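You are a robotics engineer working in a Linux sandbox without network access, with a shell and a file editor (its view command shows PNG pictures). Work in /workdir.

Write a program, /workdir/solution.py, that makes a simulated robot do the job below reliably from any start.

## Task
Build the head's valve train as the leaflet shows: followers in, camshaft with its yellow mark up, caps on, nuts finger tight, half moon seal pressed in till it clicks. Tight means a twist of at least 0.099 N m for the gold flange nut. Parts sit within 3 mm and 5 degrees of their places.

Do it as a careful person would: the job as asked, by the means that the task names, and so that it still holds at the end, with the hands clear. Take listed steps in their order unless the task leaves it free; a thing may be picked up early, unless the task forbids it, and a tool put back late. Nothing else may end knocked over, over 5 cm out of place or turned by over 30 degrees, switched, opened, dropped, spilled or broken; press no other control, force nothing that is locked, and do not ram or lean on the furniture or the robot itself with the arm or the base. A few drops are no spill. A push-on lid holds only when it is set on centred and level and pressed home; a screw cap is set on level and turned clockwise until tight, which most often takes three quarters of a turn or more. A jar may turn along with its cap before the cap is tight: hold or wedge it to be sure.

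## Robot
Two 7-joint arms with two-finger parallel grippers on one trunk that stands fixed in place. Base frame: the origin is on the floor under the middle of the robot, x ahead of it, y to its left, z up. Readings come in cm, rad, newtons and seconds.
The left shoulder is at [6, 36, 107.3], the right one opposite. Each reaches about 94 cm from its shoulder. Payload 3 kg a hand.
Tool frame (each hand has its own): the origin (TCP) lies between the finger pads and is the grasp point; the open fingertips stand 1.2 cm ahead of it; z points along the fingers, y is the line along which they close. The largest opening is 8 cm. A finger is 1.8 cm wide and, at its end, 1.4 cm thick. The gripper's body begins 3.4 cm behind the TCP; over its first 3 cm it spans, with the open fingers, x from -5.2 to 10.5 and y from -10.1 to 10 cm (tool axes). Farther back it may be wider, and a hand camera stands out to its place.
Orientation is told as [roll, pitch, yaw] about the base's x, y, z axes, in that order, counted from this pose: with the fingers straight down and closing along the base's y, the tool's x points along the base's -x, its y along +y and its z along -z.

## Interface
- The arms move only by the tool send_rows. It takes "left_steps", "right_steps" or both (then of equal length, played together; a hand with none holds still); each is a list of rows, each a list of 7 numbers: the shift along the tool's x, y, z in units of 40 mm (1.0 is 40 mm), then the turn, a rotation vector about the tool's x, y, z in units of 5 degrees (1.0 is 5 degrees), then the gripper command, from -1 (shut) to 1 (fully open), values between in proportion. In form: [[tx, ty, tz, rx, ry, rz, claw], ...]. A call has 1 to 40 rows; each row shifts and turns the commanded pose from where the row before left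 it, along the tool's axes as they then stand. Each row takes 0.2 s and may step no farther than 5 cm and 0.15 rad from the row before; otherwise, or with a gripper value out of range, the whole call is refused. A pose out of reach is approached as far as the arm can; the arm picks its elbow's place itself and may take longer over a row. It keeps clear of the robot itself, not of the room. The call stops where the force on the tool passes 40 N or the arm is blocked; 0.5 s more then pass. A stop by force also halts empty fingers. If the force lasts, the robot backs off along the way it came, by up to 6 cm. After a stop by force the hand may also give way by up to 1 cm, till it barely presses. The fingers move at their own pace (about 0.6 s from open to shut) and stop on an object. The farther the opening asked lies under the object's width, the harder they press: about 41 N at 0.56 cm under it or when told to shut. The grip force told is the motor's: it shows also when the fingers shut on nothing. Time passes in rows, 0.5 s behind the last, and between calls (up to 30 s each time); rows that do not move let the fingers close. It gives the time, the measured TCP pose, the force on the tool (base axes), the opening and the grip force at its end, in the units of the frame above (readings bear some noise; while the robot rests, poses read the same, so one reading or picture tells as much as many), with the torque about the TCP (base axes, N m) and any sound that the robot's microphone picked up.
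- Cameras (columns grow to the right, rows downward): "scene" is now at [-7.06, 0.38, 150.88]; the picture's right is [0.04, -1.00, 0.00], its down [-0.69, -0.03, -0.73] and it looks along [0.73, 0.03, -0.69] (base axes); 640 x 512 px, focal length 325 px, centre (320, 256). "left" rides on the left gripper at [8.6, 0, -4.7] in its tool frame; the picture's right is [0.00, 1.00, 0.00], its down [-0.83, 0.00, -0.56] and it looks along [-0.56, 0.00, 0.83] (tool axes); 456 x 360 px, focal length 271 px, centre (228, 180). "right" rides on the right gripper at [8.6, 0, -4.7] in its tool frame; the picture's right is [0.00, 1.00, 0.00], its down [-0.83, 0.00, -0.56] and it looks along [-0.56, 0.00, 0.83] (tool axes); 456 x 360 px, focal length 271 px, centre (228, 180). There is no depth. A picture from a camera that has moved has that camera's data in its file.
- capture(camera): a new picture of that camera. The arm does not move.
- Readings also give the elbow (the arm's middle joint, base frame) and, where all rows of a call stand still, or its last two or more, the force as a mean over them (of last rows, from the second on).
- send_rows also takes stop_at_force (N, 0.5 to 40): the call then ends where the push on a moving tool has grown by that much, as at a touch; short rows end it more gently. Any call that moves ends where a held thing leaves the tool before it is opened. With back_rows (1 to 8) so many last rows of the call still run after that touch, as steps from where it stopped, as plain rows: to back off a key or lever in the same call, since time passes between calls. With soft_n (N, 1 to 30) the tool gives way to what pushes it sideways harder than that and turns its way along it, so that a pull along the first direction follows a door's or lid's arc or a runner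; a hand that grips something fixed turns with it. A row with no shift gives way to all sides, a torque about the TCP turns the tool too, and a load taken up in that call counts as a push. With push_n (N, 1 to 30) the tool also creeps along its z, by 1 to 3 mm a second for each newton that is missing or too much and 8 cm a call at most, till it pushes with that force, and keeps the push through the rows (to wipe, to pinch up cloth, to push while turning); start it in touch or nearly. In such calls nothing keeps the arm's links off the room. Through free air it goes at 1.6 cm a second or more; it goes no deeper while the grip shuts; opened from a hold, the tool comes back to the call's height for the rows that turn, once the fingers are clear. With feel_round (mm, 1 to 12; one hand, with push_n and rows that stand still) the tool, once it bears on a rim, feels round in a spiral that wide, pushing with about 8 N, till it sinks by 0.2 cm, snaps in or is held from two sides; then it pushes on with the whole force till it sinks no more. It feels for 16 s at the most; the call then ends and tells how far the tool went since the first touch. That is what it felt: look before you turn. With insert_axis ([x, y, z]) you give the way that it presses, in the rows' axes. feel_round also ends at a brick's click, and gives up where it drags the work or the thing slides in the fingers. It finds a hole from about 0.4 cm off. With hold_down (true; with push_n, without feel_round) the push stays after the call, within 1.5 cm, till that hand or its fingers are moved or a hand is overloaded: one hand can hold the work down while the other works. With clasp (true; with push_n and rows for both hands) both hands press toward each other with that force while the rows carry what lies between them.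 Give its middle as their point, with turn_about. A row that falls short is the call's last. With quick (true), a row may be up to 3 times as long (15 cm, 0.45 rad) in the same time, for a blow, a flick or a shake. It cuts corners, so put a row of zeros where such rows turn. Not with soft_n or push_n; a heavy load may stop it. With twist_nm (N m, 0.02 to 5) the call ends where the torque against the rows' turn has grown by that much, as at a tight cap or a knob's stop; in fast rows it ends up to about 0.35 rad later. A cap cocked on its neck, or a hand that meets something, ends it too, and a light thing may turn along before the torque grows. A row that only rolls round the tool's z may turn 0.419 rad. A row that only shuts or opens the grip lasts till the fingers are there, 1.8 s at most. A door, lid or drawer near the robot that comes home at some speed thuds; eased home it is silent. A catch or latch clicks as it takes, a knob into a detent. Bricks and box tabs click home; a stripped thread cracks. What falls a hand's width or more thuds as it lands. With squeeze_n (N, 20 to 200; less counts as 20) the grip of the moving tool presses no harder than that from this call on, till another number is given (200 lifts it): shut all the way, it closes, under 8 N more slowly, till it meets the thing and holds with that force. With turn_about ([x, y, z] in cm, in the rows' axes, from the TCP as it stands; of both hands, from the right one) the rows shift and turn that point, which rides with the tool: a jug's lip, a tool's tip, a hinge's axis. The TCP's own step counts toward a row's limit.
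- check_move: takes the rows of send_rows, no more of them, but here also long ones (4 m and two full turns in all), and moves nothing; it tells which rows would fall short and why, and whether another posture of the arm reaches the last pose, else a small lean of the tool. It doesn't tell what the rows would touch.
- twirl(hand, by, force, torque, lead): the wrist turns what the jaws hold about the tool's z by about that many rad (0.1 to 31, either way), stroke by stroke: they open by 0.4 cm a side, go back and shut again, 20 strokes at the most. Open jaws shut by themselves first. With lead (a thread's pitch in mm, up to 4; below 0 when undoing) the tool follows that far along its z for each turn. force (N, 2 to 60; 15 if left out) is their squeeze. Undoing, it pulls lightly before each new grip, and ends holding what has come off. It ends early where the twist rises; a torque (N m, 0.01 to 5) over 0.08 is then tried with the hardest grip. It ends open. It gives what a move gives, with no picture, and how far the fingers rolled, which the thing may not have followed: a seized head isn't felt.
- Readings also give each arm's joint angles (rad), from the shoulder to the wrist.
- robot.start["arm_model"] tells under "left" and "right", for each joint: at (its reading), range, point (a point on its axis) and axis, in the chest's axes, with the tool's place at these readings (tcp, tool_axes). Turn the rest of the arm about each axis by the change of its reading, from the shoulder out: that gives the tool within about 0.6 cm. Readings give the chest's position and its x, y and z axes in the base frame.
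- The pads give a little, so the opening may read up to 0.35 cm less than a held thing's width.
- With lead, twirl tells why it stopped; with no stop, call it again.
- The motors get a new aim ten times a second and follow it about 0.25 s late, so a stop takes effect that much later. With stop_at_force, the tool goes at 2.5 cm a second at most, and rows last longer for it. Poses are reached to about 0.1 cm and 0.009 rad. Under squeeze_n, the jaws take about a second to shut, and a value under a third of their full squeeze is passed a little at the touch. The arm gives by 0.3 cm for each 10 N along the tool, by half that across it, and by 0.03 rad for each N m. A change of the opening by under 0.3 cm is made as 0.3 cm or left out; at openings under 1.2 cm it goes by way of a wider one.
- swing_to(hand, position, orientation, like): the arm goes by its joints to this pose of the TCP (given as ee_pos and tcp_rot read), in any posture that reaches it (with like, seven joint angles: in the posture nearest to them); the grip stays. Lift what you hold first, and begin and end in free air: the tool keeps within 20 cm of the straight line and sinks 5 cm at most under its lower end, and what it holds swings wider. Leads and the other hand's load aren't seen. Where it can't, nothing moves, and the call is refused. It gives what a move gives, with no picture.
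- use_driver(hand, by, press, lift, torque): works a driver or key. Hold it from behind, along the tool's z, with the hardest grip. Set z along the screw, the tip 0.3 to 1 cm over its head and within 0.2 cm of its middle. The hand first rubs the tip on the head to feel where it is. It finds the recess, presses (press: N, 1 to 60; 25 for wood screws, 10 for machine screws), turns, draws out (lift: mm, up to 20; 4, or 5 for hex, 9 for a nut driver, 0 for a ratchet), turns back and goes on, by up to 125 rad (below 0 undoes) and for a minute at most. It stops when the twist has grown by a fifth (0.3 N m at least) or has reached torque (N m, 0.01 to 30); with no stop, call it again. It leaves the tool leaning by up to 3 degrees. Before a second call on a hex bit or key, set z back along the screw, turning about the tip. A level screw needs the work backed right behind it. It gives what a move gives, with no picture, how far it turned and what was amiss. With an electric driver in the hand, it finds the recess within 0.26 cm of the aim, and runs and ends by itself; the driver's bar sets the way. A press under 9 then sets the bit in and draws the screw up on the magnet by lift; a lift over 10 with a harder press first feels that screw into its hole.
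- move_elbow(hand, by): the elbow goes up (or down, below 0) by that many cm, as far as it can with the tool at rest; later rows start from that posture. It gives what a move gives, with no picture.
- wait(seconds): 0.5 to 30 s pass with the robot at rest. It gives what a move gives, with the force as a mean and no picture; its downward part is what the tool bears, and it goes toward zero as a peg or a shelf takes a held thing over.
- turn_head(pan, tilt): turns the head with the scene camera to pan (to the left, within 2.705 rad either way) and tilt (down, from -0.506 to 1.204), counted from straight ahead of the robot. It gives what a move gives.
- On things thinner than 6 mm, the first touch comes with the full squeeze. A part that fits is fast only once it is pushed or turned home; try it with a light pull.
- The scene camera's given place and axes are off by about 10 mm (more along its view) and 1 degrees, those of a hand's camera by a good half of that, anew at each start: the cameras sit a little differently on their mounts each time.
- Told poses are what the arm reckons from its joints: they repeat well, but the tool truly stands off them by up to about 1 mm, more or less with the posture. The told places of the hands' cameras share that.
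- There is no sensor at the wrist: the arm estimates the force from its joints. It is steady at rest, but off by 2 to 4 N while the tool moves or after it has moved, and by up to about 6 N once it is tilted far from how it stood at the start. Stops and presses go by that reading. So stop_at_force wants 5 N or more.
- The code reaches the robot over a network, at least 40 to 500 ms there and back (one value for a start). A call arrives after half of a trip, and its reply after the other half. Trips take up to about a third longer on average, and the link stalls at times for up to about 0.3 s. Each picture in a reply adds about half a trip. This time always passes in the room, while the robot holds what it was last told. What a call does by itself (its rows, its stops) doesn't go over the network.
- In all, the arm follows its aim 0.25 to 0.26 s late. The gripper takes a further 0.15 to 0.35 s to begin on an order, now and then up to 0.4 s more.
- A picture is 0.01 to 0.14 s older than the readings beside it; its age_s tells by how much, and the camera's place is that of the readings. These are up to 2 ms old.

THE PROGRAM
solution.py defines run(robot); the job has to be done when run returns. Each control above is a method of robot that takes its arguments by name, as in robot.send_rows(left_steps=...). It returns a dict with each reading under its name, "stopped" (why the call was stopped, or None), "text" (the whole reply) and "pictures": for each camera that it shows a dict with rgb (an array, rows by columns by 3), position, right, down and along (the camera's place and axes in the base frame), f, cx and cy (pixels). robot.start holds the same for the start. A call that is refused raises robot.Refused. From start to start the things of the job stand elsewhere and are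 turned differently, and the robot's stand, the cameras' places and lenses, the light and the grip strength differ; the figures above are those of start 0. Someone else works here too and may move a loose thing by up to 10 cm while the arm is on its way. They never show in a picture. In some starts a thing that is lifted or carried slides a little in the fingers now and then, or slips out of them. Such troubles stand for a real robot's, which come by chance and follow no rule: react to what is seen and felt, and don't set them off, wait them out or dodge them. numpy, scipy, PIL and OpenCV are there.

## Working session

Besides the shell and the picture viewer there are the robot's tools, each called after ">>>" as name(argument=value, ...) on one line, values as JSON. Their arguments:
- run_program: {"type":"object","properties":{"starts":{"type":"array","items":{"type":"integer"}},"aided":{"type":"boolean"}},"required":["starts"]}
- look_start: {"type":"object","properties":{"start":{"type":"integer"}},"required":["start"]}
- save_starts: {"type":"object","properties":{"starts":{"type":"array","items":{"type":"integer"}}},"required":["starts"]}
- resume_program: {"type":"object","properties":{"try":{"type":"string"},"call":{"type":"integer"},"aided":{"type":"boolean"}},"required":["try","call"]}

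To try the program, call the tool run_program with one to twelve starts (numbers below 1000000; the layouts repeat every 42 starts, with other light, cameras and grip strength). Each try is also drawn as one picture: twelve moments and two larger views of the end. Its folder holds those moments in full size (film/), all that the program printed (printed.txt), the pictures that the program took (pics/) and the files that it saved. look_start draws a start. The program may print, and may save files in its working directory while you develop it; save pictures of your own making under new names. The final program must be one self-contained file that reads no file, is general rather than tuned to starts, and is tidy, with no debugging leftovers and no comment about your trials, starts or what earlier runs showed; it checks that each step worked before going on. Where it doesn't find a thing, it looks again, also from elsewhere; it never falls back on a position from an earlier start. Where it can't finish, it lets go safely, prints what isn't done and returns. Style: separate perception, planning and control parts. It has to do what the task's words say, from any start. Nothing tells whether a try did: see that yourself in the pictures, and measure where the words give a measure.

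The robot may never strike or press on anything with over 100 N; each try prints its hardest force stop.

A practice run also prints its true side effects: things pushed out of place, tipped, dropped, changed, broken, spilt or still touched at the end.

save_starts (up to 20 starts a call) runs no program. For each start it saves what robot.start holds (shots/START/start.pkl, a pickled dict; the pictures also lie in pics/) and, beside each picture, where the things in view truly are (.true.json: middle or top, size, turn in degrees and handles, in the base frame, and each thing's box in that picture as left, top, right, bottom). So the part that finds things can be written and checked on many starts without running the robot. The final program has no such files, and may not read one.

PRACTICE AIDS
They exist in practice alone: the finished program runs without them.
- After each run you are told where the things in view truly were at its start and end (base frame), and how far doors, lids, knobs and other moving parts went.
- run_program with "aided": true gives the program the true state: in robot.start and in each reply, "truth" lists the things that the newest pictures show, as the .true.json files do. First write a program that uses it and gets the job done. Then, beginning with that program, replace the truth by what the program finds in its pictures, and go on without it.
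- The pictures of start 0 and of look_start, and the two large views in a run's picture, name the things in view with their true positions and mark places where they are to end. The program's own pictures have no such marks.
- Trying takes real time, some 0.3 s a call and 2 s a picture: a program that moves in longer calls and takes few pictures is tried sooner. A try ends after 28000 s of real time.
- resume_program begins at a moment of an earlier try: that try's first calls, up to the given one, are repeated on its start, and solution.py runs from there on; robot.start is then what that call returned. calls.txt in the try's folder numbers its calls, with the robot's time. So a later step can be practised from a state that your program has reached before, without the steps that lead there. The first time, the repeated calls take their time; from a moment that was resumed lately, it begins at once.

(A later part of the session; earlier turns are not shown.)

```bash
cd /workdir; cat dev/src/d_finding.py
```

```text
def peaks(scores, apart, floor, count):
    """Row and column of the highest local maxima."""
    highest = cv2.dilate(scores, np.ones((2 * apart + 1,) * 2, np.uint8))
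    cells = np.argwhere((scores >= highest) & (scores > floor))
    return cells[np.argsort(-scores[tuple(cells.T)])[:count]]


def bolt_holes_near(view, centre, radius):
    """Points of a level plane that look like one of the head's bolt holes, the best first."""
    scale = 10
    colours, points, shown = view.plan(centre, radius, scale)
    distance = np.hypot(*np.mgrid[-8:9, -8:9]) / scale
    template = np.clip((distance - BOLT_HOLE_RADIUS) * 6 + 0.5, 0, 1).astype(np.float32)
    scores = np.pad(cv2.matchTemplate(np.log(colours.mean(2) + 10), template, cv2.TM_CCOEFF_NORMED), 8) * shown
    return points[tuple(peaks(scores, 8, 0.65, 40).T)]


def find_head(view):
    """A first pose of the head from the pattern of its bolt holes, or None."""
    best, most = None, 6
    pattern = BOLT_HOLES[:, 0] + 1j * BOLT_HOLES[:, 1]
    for depth in (24, 27, 30, 33, 37):
        below = view.eye - [0, 0, depth]
        spots = (bolt_holes_near(view, below, 0.9 * depth) - below) @ [1, 1j, 0]
        for (a, b), row in itertools.product(itertools.permutations(spots, 2), range(4)):
            factor = (b - a) / (pattern[row + 4] - pattern[row])
            if not 0.85 < abs(factor) < 1.15 or factor.real < 0:
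                continue
            gaps = np.abs((a + factor * (pattern - pattern[row]))[:, None] - spots)
            met = gaps.min(1) < 0.9
            if met.sum() > most:
                factor, middle = np.polyfit(pattern[met], spots[gaps.argmin(1)[met]], 1)
                place = view.eye + np.array([middle.real, middle.imag, -depth]) / abs(factor)
                best = shift(*place) @ spin(z=np.angle(factor, deg=True)) @ shift(z=-BOLT_HOLES[0, 2])
                most = met.sum()
    return best


def bolt_hole_pixel(view, near, doubt):
    """The pixel of the middle of the bolt hole near a point, or None if no round hole shows there."""
    grey = view.rgb.mean(2)
    outward = np.c_[arc(1, count=32), np.zeros(32)]
    circle = np.c_[outward[:, :2], np.ones(32)]
    radii = np.linspace(0.2, 0.8, 25)
    for centre in bolt_holes_near(view, near, doubt + 1)[:3]:
        for _ in range(4):
            spokes = sample(grey, view.project(centre + radii[:, None] * outward[:, None]))
            rise = np.maximum(np.diff(np.sqrt(spokes + 5)), 0) ** 2
            rim = rise @ (radii[1:] + radii[:-1]) / 2 / (rise.sum(1) + 1e-6)
            fit = np.linalg.lstsq(circle, rim, rcond=None)[0]
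            centre = centre + [fit[0], fit[1], 0]
        dark = spokes[:, -1].min() > 1.3 * spokes[:, 0].mean()
        if dark and np.std(rim - circle @ fit) < 0.045 and abs(fit[2] - BOLT_HOLE_RADIUS) < 0.09:
            return view.project(centre)
    return None


class Calibration:
    """Fits the head's pose and the camera's place on the hand to the bolt holes in several views."""

    PRIOR = np.array([5, 5, 5, 10, 0.7, 0.7, 0.7, 0.7, 0.7, 0.7])
    WOBBLE = np.array([0.03, 0.03, 0.03, 0.06, 0.06, 0.06])

    def __init__(self):
        self.head, self.mount = np.eye(4), CAMERA_MOUNT
        self.middle, self.prior = np.zeros(10), self.PRIOR.copy()
        self.sightings = []
        self.misfit = np.inf

    def add(self, view):
        view.mount = self.mount
        doubt = 3.0 if len(self.sightings) < 3 else 1.0
        pixels = [bolt_hole_pixel(view, hole, doubt) for hole in apply(self.head, BOLT_HOLES)]
        seen = [k for k, pixel in enumerate(pixels) if pixel is not None]
        if len(seen) >= 3:
            self.sightings.append((view, BOLT_HOLES[seen], np.array([pixels[k] for k in seen])))
            self.solve()

    def fix_height(self, height):
        """Takes in the head's height as a touch has told it."""
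        self.middle[2], self.prior[2] = height, 0.02
        self.solve()

    @staticmethod
    def poses(values):
        return shift(*values[:3]) @ spin(z=values[3]), CAMERA_MOUNT @ shift(*values[4:7]) @ spin(*values[7:10])

    def misses(self, values):
        head, mount = self.poses(values)
        return np.concatenate([
            (view.project(apply(head, holes), mount @ shift(*wobble[:3]) @ spin(*wobble[3:])) - pixels).ravel()
            for (view, holes, pixels), wobble in zip(self.sightings, values[10:].reshape(-1, 6))])

    def solve(self):
        spread = np.r_[self.prior, np.tile(self.WOBBLE, len(self.sightings))]
        middle = np.r_[self.middle, np.zeros(6 * len(self.sightings))]
        fit = least_squares(lambda v: np.r_[self.misses(v) / 0.2, (v - middle) / spread], middle, loss="soft_l1")
        self.head, self.mount = self.poses(fit.x)
        self.misfit = np.median(np.abs(self.misses(fit.x)))


def loose_freedoms(sideways, height, turn):
    return np.eye(6)[[0, 1, 2, 5]] * np.array([sideways, sideways, height, turn])[:, None]


def sighted_freedoms(part, view, sideways, height):
    """The doubt about a resting part that was seen in one picture: most along the line of sight."""
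    freedoms = loose_freedoms(sideways, height, 10)
    sight = view.eye - part.centre
    freedoms[2, :3] = sight * height / sight[2]
    return freedoms[:3] if part.kind is FOLLOWER and abs(part.pose[2, 2]) > 0.99 else freedoms


TILT_FREEDOMS = np.diag([0.25, 0.25, 0.35, 16, 16, 16 / 3])


def held_freedoms(tool, sink, turn):
    """The doubt about a held part: it may sink between the pads and turn between them."""
    across, none = tool[:3, 1], np.zeros(3)
    return np.array([[0, 0, sink, 0, 0, 0], np.r_[0.15 * across, none], np.r_[none, turn * across]])


def wooden(colours):
    red, green, blue = np.moveaxis(colours + 4, -1, 0)
    return (red > 1.3 * blue) & (green > 0.6 * red) & (green < 0.92 * red) & (blue > 0.4 * green)


def golden(colours):
    red, green, blue = np.moveaxis(colours + 4, -1, 0)
    return (blue < 0.62 * green) & (green > 0.68 * red - 4) & (green < 1.05 * red)


def colour_fit(part, view):
    """From 0 to 1, how well the picture has the part's colours where the part would be."""
    def colours(points):
        return view.colours(apply(part.pose, points))

    if part.cradled:
        ends = wooden(colours([[x, 0, -0.84] for x in (-2.05, 2.05)]))
        others = wooden(colours([[0, 0, 0], [0, -1.8, -1.75], [0, 1.8, -1.75], [-3.5, 0, -1.75], [3.5, 0, -1.75]]))
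        return ends.any() and not others.any()
    inner = colours(part.shape.centre + 0.7 * (visible_rows(part, view)[:, 0] - part.shape.centre))
    if part.kind is FOLLOWER and part.upright:
        inner = colours(np.c_[arc(0.8), np.full(24, 2.6)])
    if part.kind is NUT:
        return golden(inner).mean() > 0.6
    usual = np.median(inner, 0)
    grey = usual.max() < 1.35 * usual.min() + 5
    return grey and (part.kind is not SEAL or usual.mean() < np.percentile(view.rgb, 85))


def likely_places(model, colours, scale):
    """Where in a picture from above the colours allow for such a part."""
    if model.kind is NUT:
        return cv2.blur(golden(colours).astype(np.float32), (scale, scale)) > 0.3
    if model.cradled:
        _, labels, stats, _ = cv2.connectedComponentsWithStats(wooden(colours).astype(np.uint8))
        small = (stats[:, 2:4].max(1) < 7 * scale) & (stats[:, 4] > 0.3 * scale ** 2)
        return cv2.distanceTransform((~small[labels]).astype(np.uint8), cv2.DIST_L2, 3) < 2.2 * scale
    return True


def likeness(part, views):
    """How well some pictures show a part as it is thought to lie, from 0 to 1."""
    return np.mean([agreement(part, view) * colour_fit(part, view) for view in views])


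def match_maps(model, yaws, view, centre, radius, scale):
    """For each yaw, how well a picture bears out a part that rests at each point round a centre."""
    part, size = model.resting(*centre), model.shape.radius
    level = np.percentile(apply(part.pose, visible_rows(part, view)[:, 0])[:, 2], 70)
    colours, _, shown = view.plan(np.r_[centre[:2], level], radius + size, scale)
    field = edge_field(colours) * shown
    half = int(size * scale * 1.3) + 3
    scores = np.zeros((len(yaws), *field.shape), np.float32)
    for score, yaw in zip(scores, yaws):
        part = model.resting(*centre, yaw)
        rows = visible_rows(part, view)
        spots, ahead, darker = (
            on_level(apply(part.pose, rows[:, 0] + 0.01 * step), view.eye, level) - (centre[0] + 1j * centre[1])
            for step in (0, rows[:, 1], rows[:, 3]))
        normals = 1j * (ahead - spots) / np.abs(ahead - spots)
        bright = -normals * np.sign(((darker - spots) * normals.conj()).real) * rows[:, 3].any(1)
        cells = np.clip(np.round(np.c_[spots.imag, spots.real] * scale).astype(int) + half, 0, 2 * half)
        weights = 1 / np.sum((normals[:, None] * normals.conj()).real ** 8, 1)
        score += correlate(field ** 2, cells, weights * normals ** 2, half) + correlate(field, cells, weights * bright, half)
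        score /= weights @ (1 + np.abs(bright))
    scores *= likely_places(model, colours, scale)
    return scores


def spot_parts(model, views, centre, radius, count, rises=None):
    """Where, round a point of a level surface, pictures show a part in the model's posture.

    With rises, the part may rest that much higher; the search is then finer, and its finds may lie close together.
    """
    scale = 9 if rises is None else 15
    rises, apart = ([0], scale) if rises is None else (rises, 2)
    span = model.kind.symmetry if abs(model.pose[2, 2]) > 0.99 else 360
    yaws = np.arange(0, span, min(15, np.degrees(0.24 / model.shape.radius)))
    half = round(radius * scale)
    scores = np.zeros((len(rises), len(yaws), 2 * half + 1, 2 * half + 1), np.float32)
    for view in views:
        maps = match_maps(model, yaws, view, centre, radius, scale)
        sight = model.resting(*centre).centre - view.eye
        inner = slice(maps.shape[1] // 2 - half, maps.shape[1] // 2 + half + 1)
        for score, rise in zip(scores, rises):
            score += np.roll(maps, np.round(rise * scale * sight[:2] / sight[2]).astype(int), (2, 1))[:, inner, inner]
    steps = np.arange(-half, half + 1) / scale
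    best = scores.max((0, 1)) * (np.hypot(*np.meshgrid(steps, steps)) < radius) / len(views)
    found = []
    for row, column in peaks(best, apart, 0.05, count):
        rise, yaw = np.unravel_index(scores[:, :, row, column].argmax(), scores.shape[:2])
        found.append(model.resting(*centre + [steps[column], steps[row], rises[rise]], yaws[yaw]))
    return found


def clearest(parts, views):
    return sorted(parts, key=lambda part: -likeness(part, views))


def sight_parts(kind, view, level, count):
    """The upright parts that one picture seems to show on a level surface, the clearest first."""
    sight = view.sights(view.middle - [0, view.focal * sin(8)])
    centre = view.eye + sight * (level - view.eye[2]) / sight[2]
    models = [Part(kind, np.eye(4), cradled) for cradled in {False, kind is SEAL}]
    found = [part for model in models for part in spot_parts(model, [view], centre, 18, count)]
    return clearest([align(part, [view], sighted_freedoms(part, view, 0.3, 0.7)) for part in found], [view])


def identify(kind, views, point, possible):
    """The part, in any possible posture, that best explains some pictures of a place from all round; or None."""
    models = [Part(kind, spin(x=tilt)) for tilt in kind.tilts] + [Part(kind, np.eye(4), True)] * (kind is SEAL)
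    found = []
    for model in models:
        in_head = point[2] - (model.centre[2] - model.foot) + np.array([-1.6, 0, 1.6])
        levels, rise = (in_head, 0.75) if point[2] > FLOOR_Z - 3 else (BENCH_Z + np.array([0.3, 1.2]), 0.45)
        guesses = [part for level in levels for part in spot_parts(
            model, views, np.r_[point[:2], level], 3.8, 36, np.arange(-rise, rise + 0.1, 0.15))]
        guesses = clearest(filter(possible, guesses), views)[:3]
        found += [align(part, views, loose_freedoms(0.2, 0.2, 6.4)) for part in guesses]
    found = clearest(filter(possible, found), views)[:4]
    tilted = [align(part, views, TILT_FREEDOMS) for part in found]
    return max(filter(possible, found + tilted), key=lambda part: likeness(part, views) / (1.1 if part in tilted else 1), default=None)


def changes(before, after, known, size):
    """Pixels round which a picture differs from an earlier one from nearly the same pose, the plainest first.

    Where known parts are or were, a change counts for less. The size is that of the change sought, in pixels.
    """
    pixels = np.stack(np.meshgrid(*map(np.arange, after.rgb.shape[1::-1])), -1).astype(float)
    points = after.eye + 22 * after.sights(pixels)
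    old, new = (np.log(cv2.GaussianBlur(rgb, (0, 0), 1.2) + 15) for rgb in (before.colours(points), after.rgb))
    new -= cv2.GaussianBlur(np.clip(new - old, -0.3, 0.3), (0, 0), 40)
    patch = np.ones((4, 4), np.uint8)
    excess = np.maximum(new - cv2.dilate(old, patch), cv2.erode(old, patch) - new).max(2)
    weights = (before.shows(points) & after.shows(points)).astype(np.float32)
    expected = np.zeros_like(weights)
    for part in known:
        for prism in part.shape.prisms:
            corners = np.clip(after.project(apply(part.pose, prism.corners)), -2000, 2000)
            cv2.fillConvexPoly(expected, cv2.convexHull(corners.astype(np.int32)), 1)
    weights *= 1 - 0.8 * cv2.dilate(expected, np.ones((9, 9), np.uint8))
    scores = cv2.GaussianBlur(weights * np.clip(excess / 0.12 - 0.3, 0, 1), (0, 0), size / 2)
    return peaks(scores, round(size), 0.14, 3)[:, ::-1].astype(float)


def on_level(points, eye, level):
    """Where the lines from the eye through points meet a level plane, as x + iy."""
    return (eye + (points - eye) * ((level - eye[2]) / (points[:, 2:] - eye[2]))) @ [1, 1j, 0]


def correlate(field, cells, values, half):
    kernel = np.zeros((2 * half + 1,) * 2, complex)
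    np.add.at(kernel, tuple(cells.T), values)
    return sum(cv2.filter2D(part(field).astype(np.float32), -1, part(kernel).astype(np.float32))
               for part in (np.real, np.imag))


def band_fit(lines, view, sides=(-0.85, 0, 0.85)):
    """For camshafts along lines of x, y, z, yaw and slope, how well a picture shows their bands, up to 1."""
    yaws, slopes = lines[:, 3:].T
    axes = np.c_[-sin(yaws) * cos(slopes), cos(yaws) * cos(slopes), sin(slopes)]
    across = np.cross(axes, view.eye - lines[:, :3])
    across /= np.linalg.norm(across, axis=1, keepdims=True)
    frames = np.stack([across, axes, np.cross(across, axes)], 1)
    tones = np.log(cv2.GaussianBlur(view.rgb.mean(2), (0, 0), 1.2) + 10)
    fits = []
    for side in sides:
        points = lines[:, None, :3] + np.c_[np.full(len(BANDS), side), BANDS[:, 0], np.sqrt(BANDS[:, 1] ** 2 - side ** 2)] @ frames
        steps = np.diff(np.where(view.shows(points), sample(tones, view.project(points)), np.nan).reshape(-1, 3, 7))
        fits.append(np.nan_to_num(np.tanh(steps / 0.35) * [1, -1, 1, -1, 1, -1]).mean((1, 2)))
    return np.mean(fits, 0)


def spot_camshaft(views, near=None):
    """The camshaft, found by its bands near some pose or else anywhere in or before the head; or None."""
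    def ranked(lines, *sides):
        return lines[np.argsort(-sum(band_fit(lines, view, *sides) for view in views))]

    random = np.random.default_rng(0)
    if near is None:
        lines = random.uniform((-28, -11, -10.7, -45, -12), (8, 11, -7.2, 45, 12), (120000, 5))
        lines[lines[:, 0] > -7.5, 2] += 9.5
        lines = ranked(lines, [0])
    else:
        lines = np.array([[*near[:3, 3], yaw_of(near), np.degrees(np.arcsin(near[2, 1]))]])
    for keep, doubt in ((300, 1.0), (60, 0.6), (20, 0.35), (8, 0.2), (8, 0.1)):
        lines = ranked(np.resize(lines[:keep], (6000, 5)) + doubt * random.normal(0, (0.6, 0.3, 0.8, 3, 4), (6000, 5)))
    line = lines[:10].mean(0)
    pose = shift(*line[:3]) @ spin(z=line[3]) @ spin(x=line[4])
    fits = np.array([band_fit(line[None], view)[0] for view in views])
    shown = np.array([view.shows(apply(pose, [[0, y, radius] for y, radius in BANDS])).mean() for view in views])
    if fits[fits > 0.72 * shown].sum() < 0.8:
        return None
    return align(Part(CAMSHAFT, pose), views, np.diag([0.25, 0.25, 0.5, 2, 0, 1])[[0, 1, 2, 3, 5]])


def spot_rest(views, relief):
    """The pose that the camshaft has on its wooden rest, by the outline of the rest's plate; or None."""
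    scale, evidence = 5, 0
    for view in views:
        colours, points, shown = view.plan(np.array([-15, 0, REST_Z + REST_PLATE]), 26, scale)
        warmth = np.log((colours[..., 0] + 4) / (colours[..., 2] + 4))
        wood = warmth > np.median(warmth[shown & (points[..., 0] > -20)]) + 0.36
        shown[shown] = ~relief.hides(points[shown], view.eye)
        evidence += shown * (2 * wood - 1).astype(np.float32)
    offsets = np.mgrid[-16 * scale:16 * scale + 1, -16 * scale:16 * scale + 1].T / scale
    best, most = None, 0.5 * np.prod(PLATE_SIZE) * scale ** 2
    for yaw in np.arange(-40, 40.1, 0.5):
        outside = np.max(np.abs(offsets @ spin(z=yaw)[:2, :2]) - np.divide(PLATE_SIZE, 2), -1)
        scores = cv2.filter2D(evidence, -1, np.clip(-2 * scale * outside, -1, 1) * (outside < 1), borderType=cv2.BORDER_CONSTANT)
        if scores.max() > most:
            x, y, _ = points[np.unravel_index(scores.argmax(), scores.shape)]
            best, most = shift(x, y, REST_Z) @ spin(z=yaw) @ shift(y=-PLATE_MIDDLE), scores.max()
    return best


def mark_angle(pose, view):
    """By how much a camshaft is rolled about its y away from this pose, or None if its mark does not show."""
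    angles = np.arange(-180.0, 180.0, 0.5)
    ring = np.c_[MARK_RADIUS * sin(angles), np.full(len(angles), SPROCKET_Y), MARK_RADIUS * cos(angles)]
    facing = (ring * [1, 0, 1]) @ apply(inverse(pose), view.eye) > 0
    colours = view.colours(apply(pose, ring))
    yellow = golden(colours) & (colours[:, 1] > 50) & facing & view.shows(apply(pose, ring))
    spread = np.mean(np.exp(1j * np.radians(angles[yellow]))) if yellow.sum() > 8 else 0
    return np.angle(spread, deg=True) if abs(spread) > 0.98 else None


def bare_spots(views, relief):
    """Rows of x, y, level and the room round it for the bare bench that the pictures show round the head."""
    scale = 4
    plans = [view.plan(np.array([0, 0, BENCH_Z]), 40, scale) for view in views]
    points = plans[0][1]
    by_head = (np.abs(points[..., 0]) < 20) & (np.abs(points[..., 1] - 7) < 22)
    bare = np.zeros(points.shape[:2], bool)
    for view, (colours, _, shown) in zip(views, plans):
        tones = np.log(cv2.GaussianBlur(colours, (0, 0), 1) + 8)
        slope = np.hypot(cv2.Sobel(tones, -1, 1, 0), cv2.Sobel(tones, -1, 0, 1)).max(2) / 8 * scale
        smooth = shown & (slope < 0.3) & (points[..., 0] < 12) & ~wooden(colours)
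        smooth[smooth] = ~relief.hides(points[smooth], view.eye)
        if np.sum(smooth & by_head) > 30 * scale ** 2:
            change = tones - np.median(tones[smooth & by_head], 0)
            bare |= smooth & (np.ptp(change, axis=2) < 0.1) & (np.abs(change.mean(2) + 0.1) < 0.6)
    room = cv2.distanceTransform(bare.astype(np.uint8), cv2.DIST_L2, 5) / scale
    return np.c_[points[room > 1.5], room[room > 1.5]]
```

```bash
cd /workdir; cat dev/src/e_planning.py
```

```text
# ============================================================================
# Planning: which arm takes a part, with which grip, and along which way
# ============================================================================

REACH = 71.2
YAW_RANGE = 152
UPPER_ARM, FOREARM = 32.66, 39.28
UNKNOWN_TOP = BENCH_Z + 5


def wrist_at(arm, poses):
    """Where the wrist's joints meet: behind the tool, and off its axis toward the shoulder."""
    axes = poses[..., :3, 2]
    behind = poses[..., :3, 3] - WRIST_BACK * axes
    inward = arm.shoulder - behind
    inward = inward - np.sum(inward * axes, -1, keepdims=True) * axes
    return behind + WRIST_OFFSET * inward / np.linalg.norm(inward, axis=-1, keepdims=True)


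def stretch(arm, poses):
    """The distance from the shoulder to the wrist, which sets what the arm can reach."""
    return np.linalg.norm(wrist_at(arm, poses) - arm.shoulder, axis=-1)


def easy_yaw(arm, positions):
    """The tool's yaw at which the wrist is in the middle of its travel."""
    way = positions - arm.shoulder
    return np.degrees(np.arctan2(way[..., 1], way[..., 0])) - 45 * arm.sign


def wrist_turn(arm, poses):
    yaws = np.degrees(np.arctan2(-poses[..., 1, 0], -poses[..., 0, 0]))
    return wrap(yaws - easy_yaw(arm, poses[..., :3, 3]))


def corner_angle(side, other_side, opposite):
    return np.degrees(np.arccos(np.clip((side ** 2 + other_side ** 2 - opposite ** 2) / (2 * side * other_side), -1, 1)))


def posture_cost(arm, poses, reach=REACH):
    """How near each tool pose brings an arm with its elbow up to a joint's end or to a singularity."""
    way = wrist_at(arm, poses) - arm.shoulder
    span, level = np.linalg.norm(way, axis=1), np.linalg.norm(way[:, :2], axis=1)
    outward = way * [1, 1, 0] / level[:, None]
    slope = np.degrees(np.arctan2(level, -way[:, 2]))
    shoulder_lean = 165.4 - slope - corner_angle(UPPER_ARM, span, FOREARM)
    forearm_lean = slope - corner_angle(FOREARM, span, UPPER_ARM) - 12.1
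    bend = forearm_lean - np.degrees(np.arctan2(np.sum(poses[:, :3, 2] * outward, 1), -poses[:, 2, 2]))
    forearm = outward * sin(forearm_lean)[:, None] - np.outer(cos(forearm_lean), [0, 0, 1])
    x, y, _ = np.einsum("nij,ni->jn", poses[:, :3, :3], forearm)
    turns = np.abs(wrist_turn(arm, poses))
    leaning_turns = np.abs(wrap(np.degrees(np.arctan2(-y, -x)) + 45 * arm.sign))
    costs = (0.5 * np.maximum(span - 69.5, 0) + 0.02 * np.maximum(np.maximum(turns, leaning_turns) - 135, 0)
             + 0.1 * np.maximum(28 - bend, 0) + 0.2 * np.maximum(12 - bend, 0) + 0.15 * np.maximum(10 - shoulder_lean, 0))
    able = (span < reach) & (turns < YAW_RANGE) & np.where(bend > 10, leaning_turns < YAW_RANGE + 10, bend > -29)
    return np.where(able, costs, np.inf)


def within_reach(arm, pose):
    """The pose, drawn toward the shoulder as far as the arm needs."""
    inward = (arm.shoulder - pose[:3, 3]) * [1, 1, 0]
    while stretch(arm, pose) > REACH + 0.2:
        pose = shift(*0.2 * inward / np.linalg.norm(inward)) @ pose
    return pose


def bearings(arm, pose):
    """A tool pose as the shoulder sees it: heading, distance, height, the two leans, and the twist."""
    x, y, z = pose[:3, 3] - arm.shoulder
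    heading = np.degrees(np.arctan2(y, x))
    rotation = Rotation.from_matrix((spin(z=-heading) @ pose @ FINGERS_DOWN)[:3, :3])
    twist = wrap(2 * np.degrees(np.arctan2(*rotation.as_quat()[2:])) + 45 * arm.sign) - 45 * arm.sign
    lean = (rotation * Rotation.from_euler("z", -twist, degrees=True)).as_rotvec(degrees=True)
    return np.array([heading, np.hypot(x, y), z, *lean[:2], twist])


def glide(arm, start, goal, step=4.0):
    """The poses from one to another in an arc round the shoulder, with the wrist turning the way that it can."""
    def poses(count):
        return [shift(*arm.shoulder) @ spin(z=heading) @ shift(distance, 0, z) @ spin(*lean) @ spin(z=twist) @ FINGERS_DOWN
                for heading, distance, z, *lean, twist in np.linspace(bearings(arm, start), bearings(arm, goal), count + 1)]

    sample = np.array(poses(6))
    changes = inverse(sample[:-1]) @ sample[1:]
    turn = np.degrees(Rotation.from_matrix(changes[:, :3, :3]).magnitude()).max()
    return poses(int(6 * max(np.linalg.norm(changes[:, :3, 3], axis=1).max() / step, turn / 8)) + 1)[1:]


class Relief:
    """The heights of what stands on the bench, as a map in the head's frame."""

    CELL, HALF = 0.2, 60

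    def __init__(self, parts, rest):
        tops = [(apply(pose, [[x + i * dx, y + j * dy, top] for i in (-1, 1) for j in (-1, 1)]))
                for pose, blocks in [(np.eye(4), FIXED_BLOCKS), (RACK_POSE, RACK_BLOCKS), (rest, REST_BLOCKS)]
                if pose is not None for x, y, dx, dy, top in blocks]
        tops += [apply(part.pose, prism.corners) for part in parts for prism in part.shape.prisms]
        heights = np.full((round(2 * self.HALF / self.CELL),) * 2, BENCH_Z, np.float32)
        for corners in sorted(tops, key=lambda corners: corners[:, 2].max()):
            cv2.fillConvexPoly(heights, cv2.convexHull(self.cells(corners)), float(corners[:, 2].max()))
        self.lean = cv2.erode(heights, np.ones((3, 3), np.uint8))
        self.tight, self.roomy = (
            cv2.dilate(heights, cv2.getStructuringElement(cv2.MORPH_ELLIPSE, (size, size))) for size in (3, 13))

    def cells(self, points):
        cells = np.round((points[..., :2] + self.HALF) / self.CELL)
        return np.clip(cells, 0, 2 * self.HALF / self.CELL - 1).astype(np.int32)

    def hides(self, points, eye):
        """Which points lie in or behind something, as seen from the eye."""
        rays = points[..., None, :] + np.linspace(0, 0.9, 60)[:, None] ** 2 * (eye - points[..., None, :])
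        columns, rows = np.moveaxis(self.cells(rays), -1, 0)
        return np.any(rays[..., 2] < self.lean[rows, columns] - 0.25, -1)

    def hit(self, eye, sight, height):
        """Where a line of sight first comes within a height of the map."""
        points = eye + np.arange(5, 60, 0.1)[:, None] * sight
        columns, rows = self.cells(points).T
        return points[np.argmax(points[:, 2] < self.lean[rows, columns] + height)]

    def room(self, points):
        """How high each set of points is over the map: reckoned tightly, and with a margin to the sides."""
        columns, rows = np.moveaxis(self.cells(points), -1, 0)
        return [(points[..., 2] - heights[rows, columns]).min(-1) for heights in (self.tight, self.roomy)]


def placed(poses, points):
    return points @ poses[:, :3, :3].transpose(0, 2, 1) + poses[:, None, :3, 3]


def hand_at(arm, poses):
    """For each tool pose, points on the hand's body and on the forearm's end."""
    wrists = wrist_at(arm, poses)
    ahead = (wrists - arm.shoulder) * [1, 1, 0]
    ahead /= np.linalg.norm(ahead, axis=1, keepdims=True)
    axes = np.stack([ahead, np.cross(ahead, [0, 0, arm.sign]), 0 * ahead + [0, 0, 1]], 1)
    return np.concatenate([placed(poses, HAND_BODY), wrists[:, None] + FOREARM_END @ axes], 1)


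def rack_gap(arm, poses):
    """How far the wrist is from the rack for each tool pose."""
    (x, y, half_x, half_y, top), = RACK_BLOCKS
    wrists = apply(inverse(RACK_POSE), wrist_at(arm, poses))
    beyond = np.c_[np.abs(wrists[:, :2] - [x, y]) - [half_x, half_y], wrists[:, 2] - top]
    return np.linalg.norm(np.maximum(beyond, 0), axis=1) - WRIST_RADIUS


def strain(arm, relief, poses, opening, reach=REACH):
    """How awkward each tool pose is; infinite where the arm cannot take it or the hand would hit something."""
    costs = posture_cost(arm, poses, reach) + 0.35 * np.maximum(4.5 - rack_gap(arm, poses), 0) ** 2
    able = np.isfinite(costs)
    body = hand_at(arm, poses[able])
    (body_room, body_margin), (finger_room, _) = (
        relief.room(body), relief.room(placed(poses[able], finger_points(opening))))
    lowest = body[..., 2].min(1)
    cramped = 0.4 * np.maximum(UNKNOWN_TOP - lowest, 0) + 0.5 * np.clip(0.3 - body_margin, 0, 1.5)
    costs[able] += np.where((body_room > 0) & (finger_room > 0) & (lowest > BENCH_Z + 1.6), cramped, np.inf)
    for pose in arm.shunned:
        costs += 10 * np.all(np.abs(poses - pose)[:, :3] < np.c_[np.full((3, 3), 0.3), (1.5, 1.5, 4.5)], (1, 2))
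    return costs


def route(arm, relief, goal, load, clearance=1.5, pace=4.0):
    """The poses from where the arm is to a goal: up as far as needed, across, and down."""
    start = arm.aim
    across = np.array([within_reach(arm, pose) for pose in [start] + glide(arm, start, goal, 1.0)])
    ahead = np.vstack([finger_points(arm.gap), finger_points(max(arm.gap, arm.opening)), load])
    points = np.concatenate([hand_at(arm, across), placed(across, ahead)], 1)
    clear = np.minimum(relief.room(points)[1], points[..., 2].min(1) - BENCH_Z - 1.3)
    height = np.max(across[:, 2, 3] + clearance - clear)
    first, last = (within_reach(arm, shift(z=max(0, height - pose[2, 3])) @ pose) for pose in (start, goal))
    way = [within_reach(arm, pose) for pose in glide(arm, first, last, pace)]
    if first[2, 3] > start[2, 3]:
        way = [within_reach(arm, pose) for pose in glide(arm, start, shift(z=height - start[2, 3]) @ start, 2.0)] + [first] + way
    if last[2, 3] > goal[2, 3]:
        way += [last] * 2 + [within_reach(arm, pose) for pose in glide(arm, shift(z=height - goal[2, 3]) @ goal, goal, 2.0)]
    return [step for before, after in zip([start] + way, way + [goal]) for step in glide(arm, before, after, 4.8)]


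def looking_at(point, distance, yaw, pitch, roll=0):
    """The tool pose whose camera has a point in the middle of its free view."""
    tool = tool_pose((0, 0, 0), yaw, pitch, roll)
    return shift(*point - apply(tool @ CAMERA_MOUNT, [0, -distance * sin(8), distance * cos(8)])) @ tool


def plan_blind_look(arm, point):
    """A tool pose that looks down on a point from so high that nothing on the bench is in the way, or None."""
    choices = np.array(list(itertools.product(range(0, 360, 30), (36, 25))))
    poses = np.array([looking_at(point, 32.5, *choice) for choice in choices])
    costs = posture_cost(arm, poses) + np.abs(sin(choices[:, 0])) + 0.15 * (36 - choices[:, 1])
    return poses[costs.argmin()] if np.isfinite(costs.min()) else None


def plan_head_look(arm, relief, turn, pitch):
    """A tool pose with about this turn of the wrist and this pitch that shows many bolt holes, or None."""
    choices = np.array(list(itertools.product((0, -5, 5, -10, 10), (22, 26), range(-5, 56, 10), range(-30, 31, 15))))
    yaw = easy_yaw(arm, np.zeros(3)) - arm.sign * turn
    poses = np.array([looking_at([0, y, FLOOR_Z], distance, yaw, *lean) for y, distance, *lean in choices])
    cameras = poses @ CAMERA_MOUNT
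    across, down, depth = np.moveaxis(placed(inverse(cameras), BOLT_HOLES), -1, 0)
    sights = cameras[:, None, :3, 3] - BOLT_HOLES
    steep = sights[..., 2] > cos(36) * np.linalg.norm(sights, axis=2)
    shown = np.sum(steep & (np.abs(across / depth) < 0.75) & (np.abs(down / depth + 0.13) < 0.44), 1)
    costs = strain(arm, relief, shift(z=-3) @ poses, 8) + np.abs(choices[:, 2:] - [pitch, 0]) @ [0.12, 0.04] - shown
    costs[(shown < 3) | (stretch(arm, poses) > REACH)] = np.inf
    return poses[costs.argmin()] if np.isfinite(costs.min()) else None


def plan_look(arms, relief, point, distance, unlike=()):
    """The arm and the tool pose that look down on a point best, and unlike cameras at some other places."""
    choices = np.array(list(itertools.product((distance, distance + 4, distance + 9), range(0, 360, 30), (42, 32, 20, 5))))
    poses = np.array([looking_at(point, *choice) for choice in choices])
    eyes = (poses @ CAMERA_MOUNT)[:, :3, 3]
    flaws = 0.25 * (choices[:, 0] - distance) + 0.1 * (42 - choices[:, 2])
    flaws += [5 * relief.hides(point + [0, 0, 1], eye) for eye in eyes]
    for other in unlike:
        flaws += [0.15 * max(0, 40 + 5 * len(unlike) - angle_between(eye - point, other - point)) for eye in eyes]
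    costs = np.array([strain(arm, relief, shift(z=-2) @ poses, 8) + flaws + 0.7 * arm.parked
                      + np.abs(wrist_turn(arm, poses) - wrist_turn(arm, arm.aim)) / 200 for arm in arms])
    if not np.isfinite(costs.min()):
        raise Trouble("no camera gets over that place")
    side, best = np.unravel_index(costs.argmin(), costs.shape)
    return arms[side], poses[best]


def tips_on(point, yaw, pitch):
    """The tool pose in which the lowest edge of the shut fingers lies on a point."""
    tool = tool_pose((0, 0, 0), yaw, pitch)
    return shift(*point - apply(tool, [-0.9 * np.sign(pitch), 0, 1.2])) @ tool


def plan_press(arms, relief, points, yaws):
    """The arm and the tool pose that set the shut fingers on one of some points most squarely."""
    choices = list(itertools.product(points, yaws, (0, -8, 8, -15, 15, -22, 22)))
    poses = np.array([tips_on(np.array(point), yaw, pitch) for point, yaw, pitch in choices])
    leans = np.array([abs(pitch) for _, _, pitch in choices])
    costs = np.array([strain(arm, relief, shift(z=0.4) @ poses, 0) + leans / 5 + arm.parked for arm in arms])
    if not np.isfinite(costs.min()):
        raise Trouble("no fingertip gets to that place")
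    side, best = np.unravel_index(costs.argmin(), costs.shape)
    return arms[side], poses[best]


@dataclass(eq=False)
class Grip:
    """The tool's pose in a part's frame, and the part's width between the pads.

    A grip that is not square reaches farther, but is only good for shifting a part on the bench.
    A part that lies twisted to the pads takes up more than its width, by the overhang.
    The grip still takes if a touch stops the hand early by its leeway.
    """

    pose: np.ndarray
    width: float
    cost: float
    square: bool = True
    overhang: float = 0.0
    leeway: float = 0.2

    @property
    def opening(self):
        return min(8.0, self.width + self.overhang + OPEN_TO_TAKE)


def grip_from_above(tips, yaw, pitch, width, roll=0, twist=0, aside=0.0, cost=0.0):
    """A grip on a part's z axis, or aside from it along y, with the fingertips' lowest corner at a given height."""
    height = tips + 1.2 * cos(pitch) + 0.9 * abs(sin(pitch))
    slant = np.hypot(roll, twist)
    return Grip(tool_pose((0, aside, height), yaw + twist, pitch, roll), width, cost + (pitch / 22) ** 2 + slant / 2, slant == 0)


PITCHES = (0, -5, 5, -8, 8, -11, 11, -15, 15, -19, 19, -23, 23, -27, 27, 32)
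SLANTS = [(pitch, roll) for pitch in range(-24, 25, 6) for roll in range(-21, 22, 3) if roll]
DEPTHS = [(0.95, 0), (1.3, 1.5), (1.7, 4)]
GRIPS = {
    FOLLOWER: [grip_from_above(tips, 0, pitch, 3.0, cost=cost) for tips, cost in DEPTHS for pitch in PITCHES]
    + [grip_from_above(1.0, 0, pitch, 3.0, roll) for pitch, roll in SLANTS],
    CAP: [grip_from_above(1.3, 0, pitch, 1.6) for pitch in PITCHES]
    + [grip_from_above(1.1, 0, pitch, 1.6, roll) for pitch, roll in SLANTS if abs(roll) < 16],
    NUT: [grip_from_above(0.3, 0, pitch, 1.3) for pitch in PITCHES],
    SEAL: [grip_from_above(-0.85, 0, pitch, 1.3) for pitch in PITCHES]
    + [grip_from_above(-0.85, 0, pitch, 1.3, roll, twist) for pitch, roll in SLANTS for twist in (0, -6, 6, -14, 14, -22, 22)]
    + [grip_from_above(-0.45 - abs(pitch) / 90, 90, pitch, 3.35, aside=aside) for pitch in PITCHES[:9] for aside in (-0.15, 0.15)]
    + [grip_from_above(-0.45 - abs(pitch) / 150, 90, pitch, 3.35, roll, cost=2) for pitch, roll in SLANTS if abs(roll) < 7],
    CAMSHAFT: [Grip(tool_pose((0, -4.75, 0), yaw, 0, roll) @ shift(z=-0.3), 2.2, (roll / 30) ** 2)
               for yaw in (90, -90) for roll in range(-45, 46, 5)],
}
OPEN_TO_TAKE, OPEN_TO_LEAVE = 1.3, 0.7


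def alike(kind, pose):
    """All the poses in which a part looks as it does in this one."""
    return np.array([pose @ spin(z=angle) for angle in range(0, 360, kind.symmetry)])


def rate_grips(choices, relief, kind, pose, slack):
    """For each pair of arm and grip that can have a part in this pose: the cost, and the tool's pose."""
    rated, poses = {}, alike(kind, pose)
    for (arm, width), group in itertools.groupby(choices, lambda choice: (choice[0], choice[1].width)):
        grips = [grip for _, grip in group]
        tools = poses @ np.array([grip.pose for grip in grips])[:, None]
        costs = strain(arm, relief, tools.reshape(-1, 4, 4), width + slack).reshape(len(grips), -1)
        for grip, options, ratings in zip(grips, tools, costs + np.abs(wrist_turn(arm, tools)) / 500):
            if np.isfinite(ratings.min()):
                rated[arm, grip] = ratings.min() + grip.cost / 2, options[ratings.argmin()]
    return rated


@dataclass
class Leg:
    """One carry of a part: to its goal or, if it is not the last leg, to a place on the bench, where it may topple."""

    arm: object
    grip: Grip
    take: np.ndarray
    leave: np.ndarray
    last: bool
    cost: float
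    topples: bool = False

    def grasps(self, gap):
        """Whether fingers at this gap have the part as planned; a pinch may turn it as it closes."""
        least, most = (-0.38 * self.grip.width, self.grip.overhang + 1.15) if self.topples else (-0.4, 0.12 if self.grip.square else 0.3)
        return least < gap - self.grip.width < most


def legs_between(takes, leaves, last, further=0.0):
    return [Leg(*choice, takes[choice][1], leaves[choice][1], last, takes[choice][0] + leaves[choice][0] + further)
            for choice in takes if choice in leaves]


def cheapest(legs):
    return min(legs, key=lambda leg: leg.cost, default=None)


def rate_goal(arms, relief, kind, goal):
    square = [grip for grip in GRIPS[kind] if grip.square]
    return rate_grips(itertools.product(arms, square), relief, kind, goal, OPEN_TO_LEAVE)


def plan_direct(arms, relief, part, goal):
    """The best way to carry a part to its goal in one leg, or None."""
    leaves = rate_goal(arms, relief, part.kind, goal)
    return cheapest(legs_between(rate_grips(leaves, relief, part.kind, part.pose, OPEN_TO_TAKE), leaves, True))


def remoteness(arms, points):
    """How far points are from the farther shoulder."""
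    return np.max([np.linalg.norm(points[..., :2] - arm.shoulder[:2], axis=-1) for arm in arms], 0)


def resting_spots(arms, relief, part, spots):
    """Of spots of (x, y, level, room), those that take a part, each with a cost; the handiest come first.

    A good spot is roomy, near the part, and well away from the bench's front edge.
    """
    size = part.kind.shape.girth
    spots = spots[spots[:, 3] > size + 0.5]
    spots = spots[relief.room(spots[:, None, :3] + np.c_[arc(size), np.full(24, 0.1)])[1] > 0]
    costs = (np.maximum(2 + size - spots[:, 3], 0) + np.interp(spots[:, 0], (-22, -19, -15), (5, 1, 0))
             + 0.04 * np.linalg.norm(spots[:, :2] - part.centre[:2], axis=1))
    chosen = []
    for k in np.argsort(costs + 0.25 * np.maximum(remoteness(arms, spots) - 76, 0)):
        if len(chosen) < 60 and all(np.linalg.norm(spots[k, :2] - other[:2]) > 1.8 for other, _ in chosen):
            chosen.append((spots[k, :3], costs[k]))
    return chosen


def plan_relay(arms, relief, part, goal, spots):
    """A leg to a place on the bench from where another arm or another grip does better, or None."""
    kind = part.kind
    for square in (True, False):
        choices = itertools.product(arms, [grip for grip in GRIPS[kind] if grip.square == square])
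        takes = rate_grips(choices, relief, kind, part.pose, OPEN_TO_TAKE)
        if takes:
            break
    takes = dict(sorted(takes.items(), key=lambda item: item[1][0])[:12])
    leaves = rate_goal(arms, relief, kind, goal)
    legs = []
    spots = resting_spots(arms, relief, part, spots) if takes and leaves else []
    for (spot, cramped), yaw in itertools.product(spots, range(0, kind.symmetry, 30)):
        place = Part(kind, np.eye(4)).resting(*spot, yaw).pose
        onward = cheapest(legs_between(rate_grips(leaves, relief, kind, place, OPEN_TO_TAKE + 0.4), leaves, True))
        if onward or remoteness(arms, place[:3, 3]) < remoteness(arms, part.centre) - 3:
            further = cramped + (onward.cost if onward else 20)
            legs += legs_between(takes, rate_grips(takes, relief, kind, place, OPEN_TO_TAKE), False, further)
        if sum(leg.cost < 20 for leg in legs) > 150:
            break
    return cheapest(legs)


SPROCKET_GRIPS = [Grip(spin(y=lean) @ tool_pose((0, SPROCKET_Y, 3.2), yaw), 0.7, (lean / 30) ** 2)
                  for yaw in (0, 180) for lean in range(-40, 41, 5)]
LOBE_GRIPS = [Grip(spin(y=lean) @ tool_pose((0, BORES[2], 2.2), yaw), 1.4, 4 + (lean / 20) ** 2, False, leeway=0.55)
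              for yaw in (0, 180) for lean in range(-45, 46, 5)]


def plan_roll(arms, relief, camshaft, roll):
    """A leg that pinches the sprocket and takes back a camshaft's roll, or as much of it as is easy; or None."""
    legs = []
    leaves = rate_grips(itertools.product(arms, SPROCKET_GRIPS), relief, CAMSHAFT, camshaft.pose, OPEN_TO_TAKE)
    for turn in np.arange(min(abs(roll), 60), 0, -10):
        takes = rate_grips(leaves, relief, CAMSHAFT, camshaft.pose @ spin(y=turn * np.sign(roll)), OPEN_TO_TAKE)
        legs += legs_between(takes, leaves, False, abs(roll) / turn * 3)
    return cheapest(legs)


def about_axis(pose, start, goal):
    """The poses from one to another that is turned from it about the y axis of a pose."""
    change = inverse(pose) @ goal @ inverse(start) @ pose
    turn = Rotation.from_matrix(change[:3, :3]).as_rotvec(degrees=True)[1]
    return [pose @ spin(y=angle) @ inverse(pose) @ start for angle in np.linspace(0, turn, int(abs(turn) / 3) + 2)]


def plan_to_rest(arms, relief, camshaft, rest):
    """A leg that lays the camshaft on its rest, however that rolls it, or None.

    Close by the head, the hand only fits lengthwise; it then pinches the lobe by the middle of the weight.
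    """
    choices = list(itertools.product(arms, GRIPS[CAMSHAFT] + LOBE_GRIPS))
    takes, leaves = (rate_grips(choices, relief, CAMSHAFT, pose, OPEN_TO_TAKE) for pose in (camshaft.pose, rest))
    return cheapest([Leg(arm, grip, take, leave, False, cost + further)
                     for (arm, grip), (cost, take) in takes.items() for (other, end), (further, leave) in leaves.items()
                     if other is arm and np.allclose(grip.pose[1], end.pose[1])])


# Where a part can be pinched however it lies: a point between the pads, their line and the width, in its frame.
PINCHES = {
    FOLLOWER: [((0, 0, z), (0, 1, 0), 3.0) for z in (0.6, 1.28, 1.95)]
    + [((0, 0, 1.28), (0, 0, 1), 2.6), ((0, 0, 1.28), (0, 0.757, 0.653), 3.9)],
    CAP: [((0, 0, 1), (1, 0, 0), 6.7)] + [((x, 0, 1.2), (0, 1, 0), 1.6) for x in (-2.4, 0, 2.4)]
    + [((x, 0, 1), (0, 0, 1), 2.0) for x in (-2.4, 2.4)],
    NUT: [((0, 0, z), (0, 1, 0), 1.4) for z in (0.2, 0.55, 0.85)] + [((0, 0, 0.55), (0, 0, 1), 1.1)],
    SEAL: [((0, 0, -0.35), (1, 0, 0), 3.35), ((0, 0, -0.7), (0, 1, 0), 1.3), ((0, 0, -0.83), (0, 0, 1), 1.67)],
}
PINCH_PITCHES = np.arange(-25, 51, 5)


def pinch_frames(part):
    """Level frames whose y is a line along which pads can close on a part, with its width and how it lies to them.

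    It lies askew by a turn about the frame's x, and twisted by a turn about its z.
    """
    poses = alike(part.kind, part.pose)
    for point, line, width in PINCHES[part.kind]:
        x, y, z = np.vstack([poses[:, :3, :3] @ line, -poses[:, :3, :3] @ line]).T
        yaws, slopes = np.degrees(np.arctan2(-x, y)), np.degrees(np.arctan2(z, np.hypot(x, y)))
        for yaw in yaws[np.abs(slopes).argmin()] + np.arange(0, 360, 10):
            k = np.argmax(y * cos(yaw) - x * sin(yaw))
            if abs(slopes[k]) < 24 and abs(wrap(yaws[k] - yaw)) < 46:
                yield shift(*apply(poses[k % len(poses)], point)) @ spin(z=yaw), width, slopes[k], wrap(yaws[k] - yaw)


def pinches(arm, relief, part):
    """The tool's pose and the grip for each way in which an arm can pinch a part as it lies.

    The pads close level, and turn a part that lies askew square to them.
    """
    leans = np.array(list(itertools.product(PINCH_PITCHES, (1, 0.6, 0.3), (0, 0.5))))
    corners = np.array([tips_on(np.array([np.sign(pitch) * (0.9 - abs(pitch) / 50 + aside), 0, 0]), 0, pitch)
                        for pitch, _, aside in leans])
    flaws = (leans[:, 0] / 45) ** 2 + 3 * (1 - leans[:, 1]) ** 2 + 5 * leans[:, 2]
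    for middle, width, askew, twist in pinch_frames(part):
        span = 2 * np.abs(apply(inverse(middle) @ part.pose, part.shape.points)[:, 1]).max() if abs(twist) > 6 else width
        tools = corners.copy()
        tools[:, 2, 3] -= leans[:, 1] * min(1.3, middle[2, 3] - part.foot - 0.15)
        costs = strain(arm, relief, middle @ tools, min(8, span + OPEN_TO_TAKE))
        costs += flaws + abs(askew) / 6 + abs(twist) / 8 + (width > 3.5)
        able = np.isfinite(costs) & (placed(middle @ tools, HAND_BODY)[..., 2].min(1) > part.foot + 0.5) & (span < 7.5)
        for tool, cost in zip(tools[able], costs[able]):
            yield middle @ tool, Grip(inverse(part.pose) @ middle @ spin(x=askew) @ tool, width, cost, False, span - width, 1.0)


def righting_cost(arms, relief, part, places):
    """For each frame in which a part is left to fall on its side, how awkward it will be to stand it up from there."""
    x, y, _ = -part.pose[:3, 2]
    tools = places @ spin(z=np.degrees(np.arctan2(y, x))) @ tips_on(np.array([-0.5, 0, 0.15]), 0, -20)
    opening = min(8, 2 * part.shape.girth + OPEN_TO_TAKE)
    return np.minimum(12, np.min([strain(arm, relief, tools, opening) for arm in arms], 0))


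def plan_rescue(arms, relief, part, spots):
    """A leg that takes a fallen or hemmed-in part to a free spot and leaves it as upright as the hand can, or None."""
    spots = resting_spots(arms, relief, part, spots)
    places = np.array([shift(*spot) @ spin(z=yaw) for spot, _ in spots for yaw in range(0, 360, 30)])
    legs = []
    for arm in arms if spots else []:
        options = list(pinches(arm, relief, part))
        in_tool = inverse(np.reshape([grip.pose for _, grip in options], (-1, 4, 4)))
        for pitch in PINCH_PITCHES if options else []:
            lean = tips_on(np.zeros(3), 0, pitch)
            tilts = np.degrees(np.arccos(np.clip((lean @ in_tool)[:, 2, 2], -1, 1)))
            falls = placed(lean @ in_tool, part.shape.points[::3])[..., 2].min(1)
            flaws = np.interp(tilts, (0, 15, 50, 180), (0, 1, 9, 24)) + 2 * np.maximum(falls, 0) + (pitch / 45) ** 2
            flaws += [grip.cost for _, grip in options]
            k = flaws.argmin()
            (take, grip), held = options[k], part.at(lean @ in_tool[k])
            leaves = places @ shift(*-held.centre[:2], -min(falls[k], -0.05)) @ lean
            costs = flaws[k] + strain(arm, relief, leaves, grip.opening) + np.repeat([each for _, each in spots], 12)
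            if tilts[k] > 20:
                costs += min(1, tilts[k] / 20 - 1) * righting_cost(arms, relief, held, places)
            if np.isfinite(costs.min()):
                legs.append(Leg(arm, grip, take, leaves[costs.argmin()], False, costs.min(), True))
    return cheapest(legs)


@dataclass
class Strokes:
    """How a nut is turned: from the first yaw clockwise by the sweep, again and again."""

    arm: object
    pitch: float
    first: float
    sweep: float


def nut_tool(stud, tips, yaw, pitch):
    return shift(*stud[:2]) @ grip_from_above(tips, yaw, pitch, 1.3).pose


def plan_strokes(arms, relief, stud, tips):
    """The arm and the lean that turn a nut farthest in one stroke with the least lean."""
    options = []
    turns = np.arange(-150, 151, 10)
    for arm, pitch in itertools.product(arms, (0, -5, -10, -15, -20, -24, 10, 20, 28)):
        yaws = easy_yaw(arm, stud) + turns
        poses = np.array([nut_tool(stud, tips, yaw, pitch) for yaw in yaws])
        costs = strain(arm, relief, poses, 2.2, REACH - 0.6 if pitch else REACH)
        for sweep in (60, 120, 180, 240):
            windows = np.lib.stride_tricks.sliding_window_view(costs + np.abs(turns) / 1000, sweep // 10 + 1).max(1)
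            cost = windows.min() + 180 / sweep + (pitch / 18) ** 2 + 0.5 * bool(pitch) + 0.3 * arm.parked
            options.append((cost, Strokes(arm, pitch, yaws[windows.argmin()] + sweep, sweep)))
    cost, strokes = min(options, key=lambda option: option[0])
    if not np.isfinite(cost):
        raise Trouble("no arm can turn the nut")
    return strokes
```

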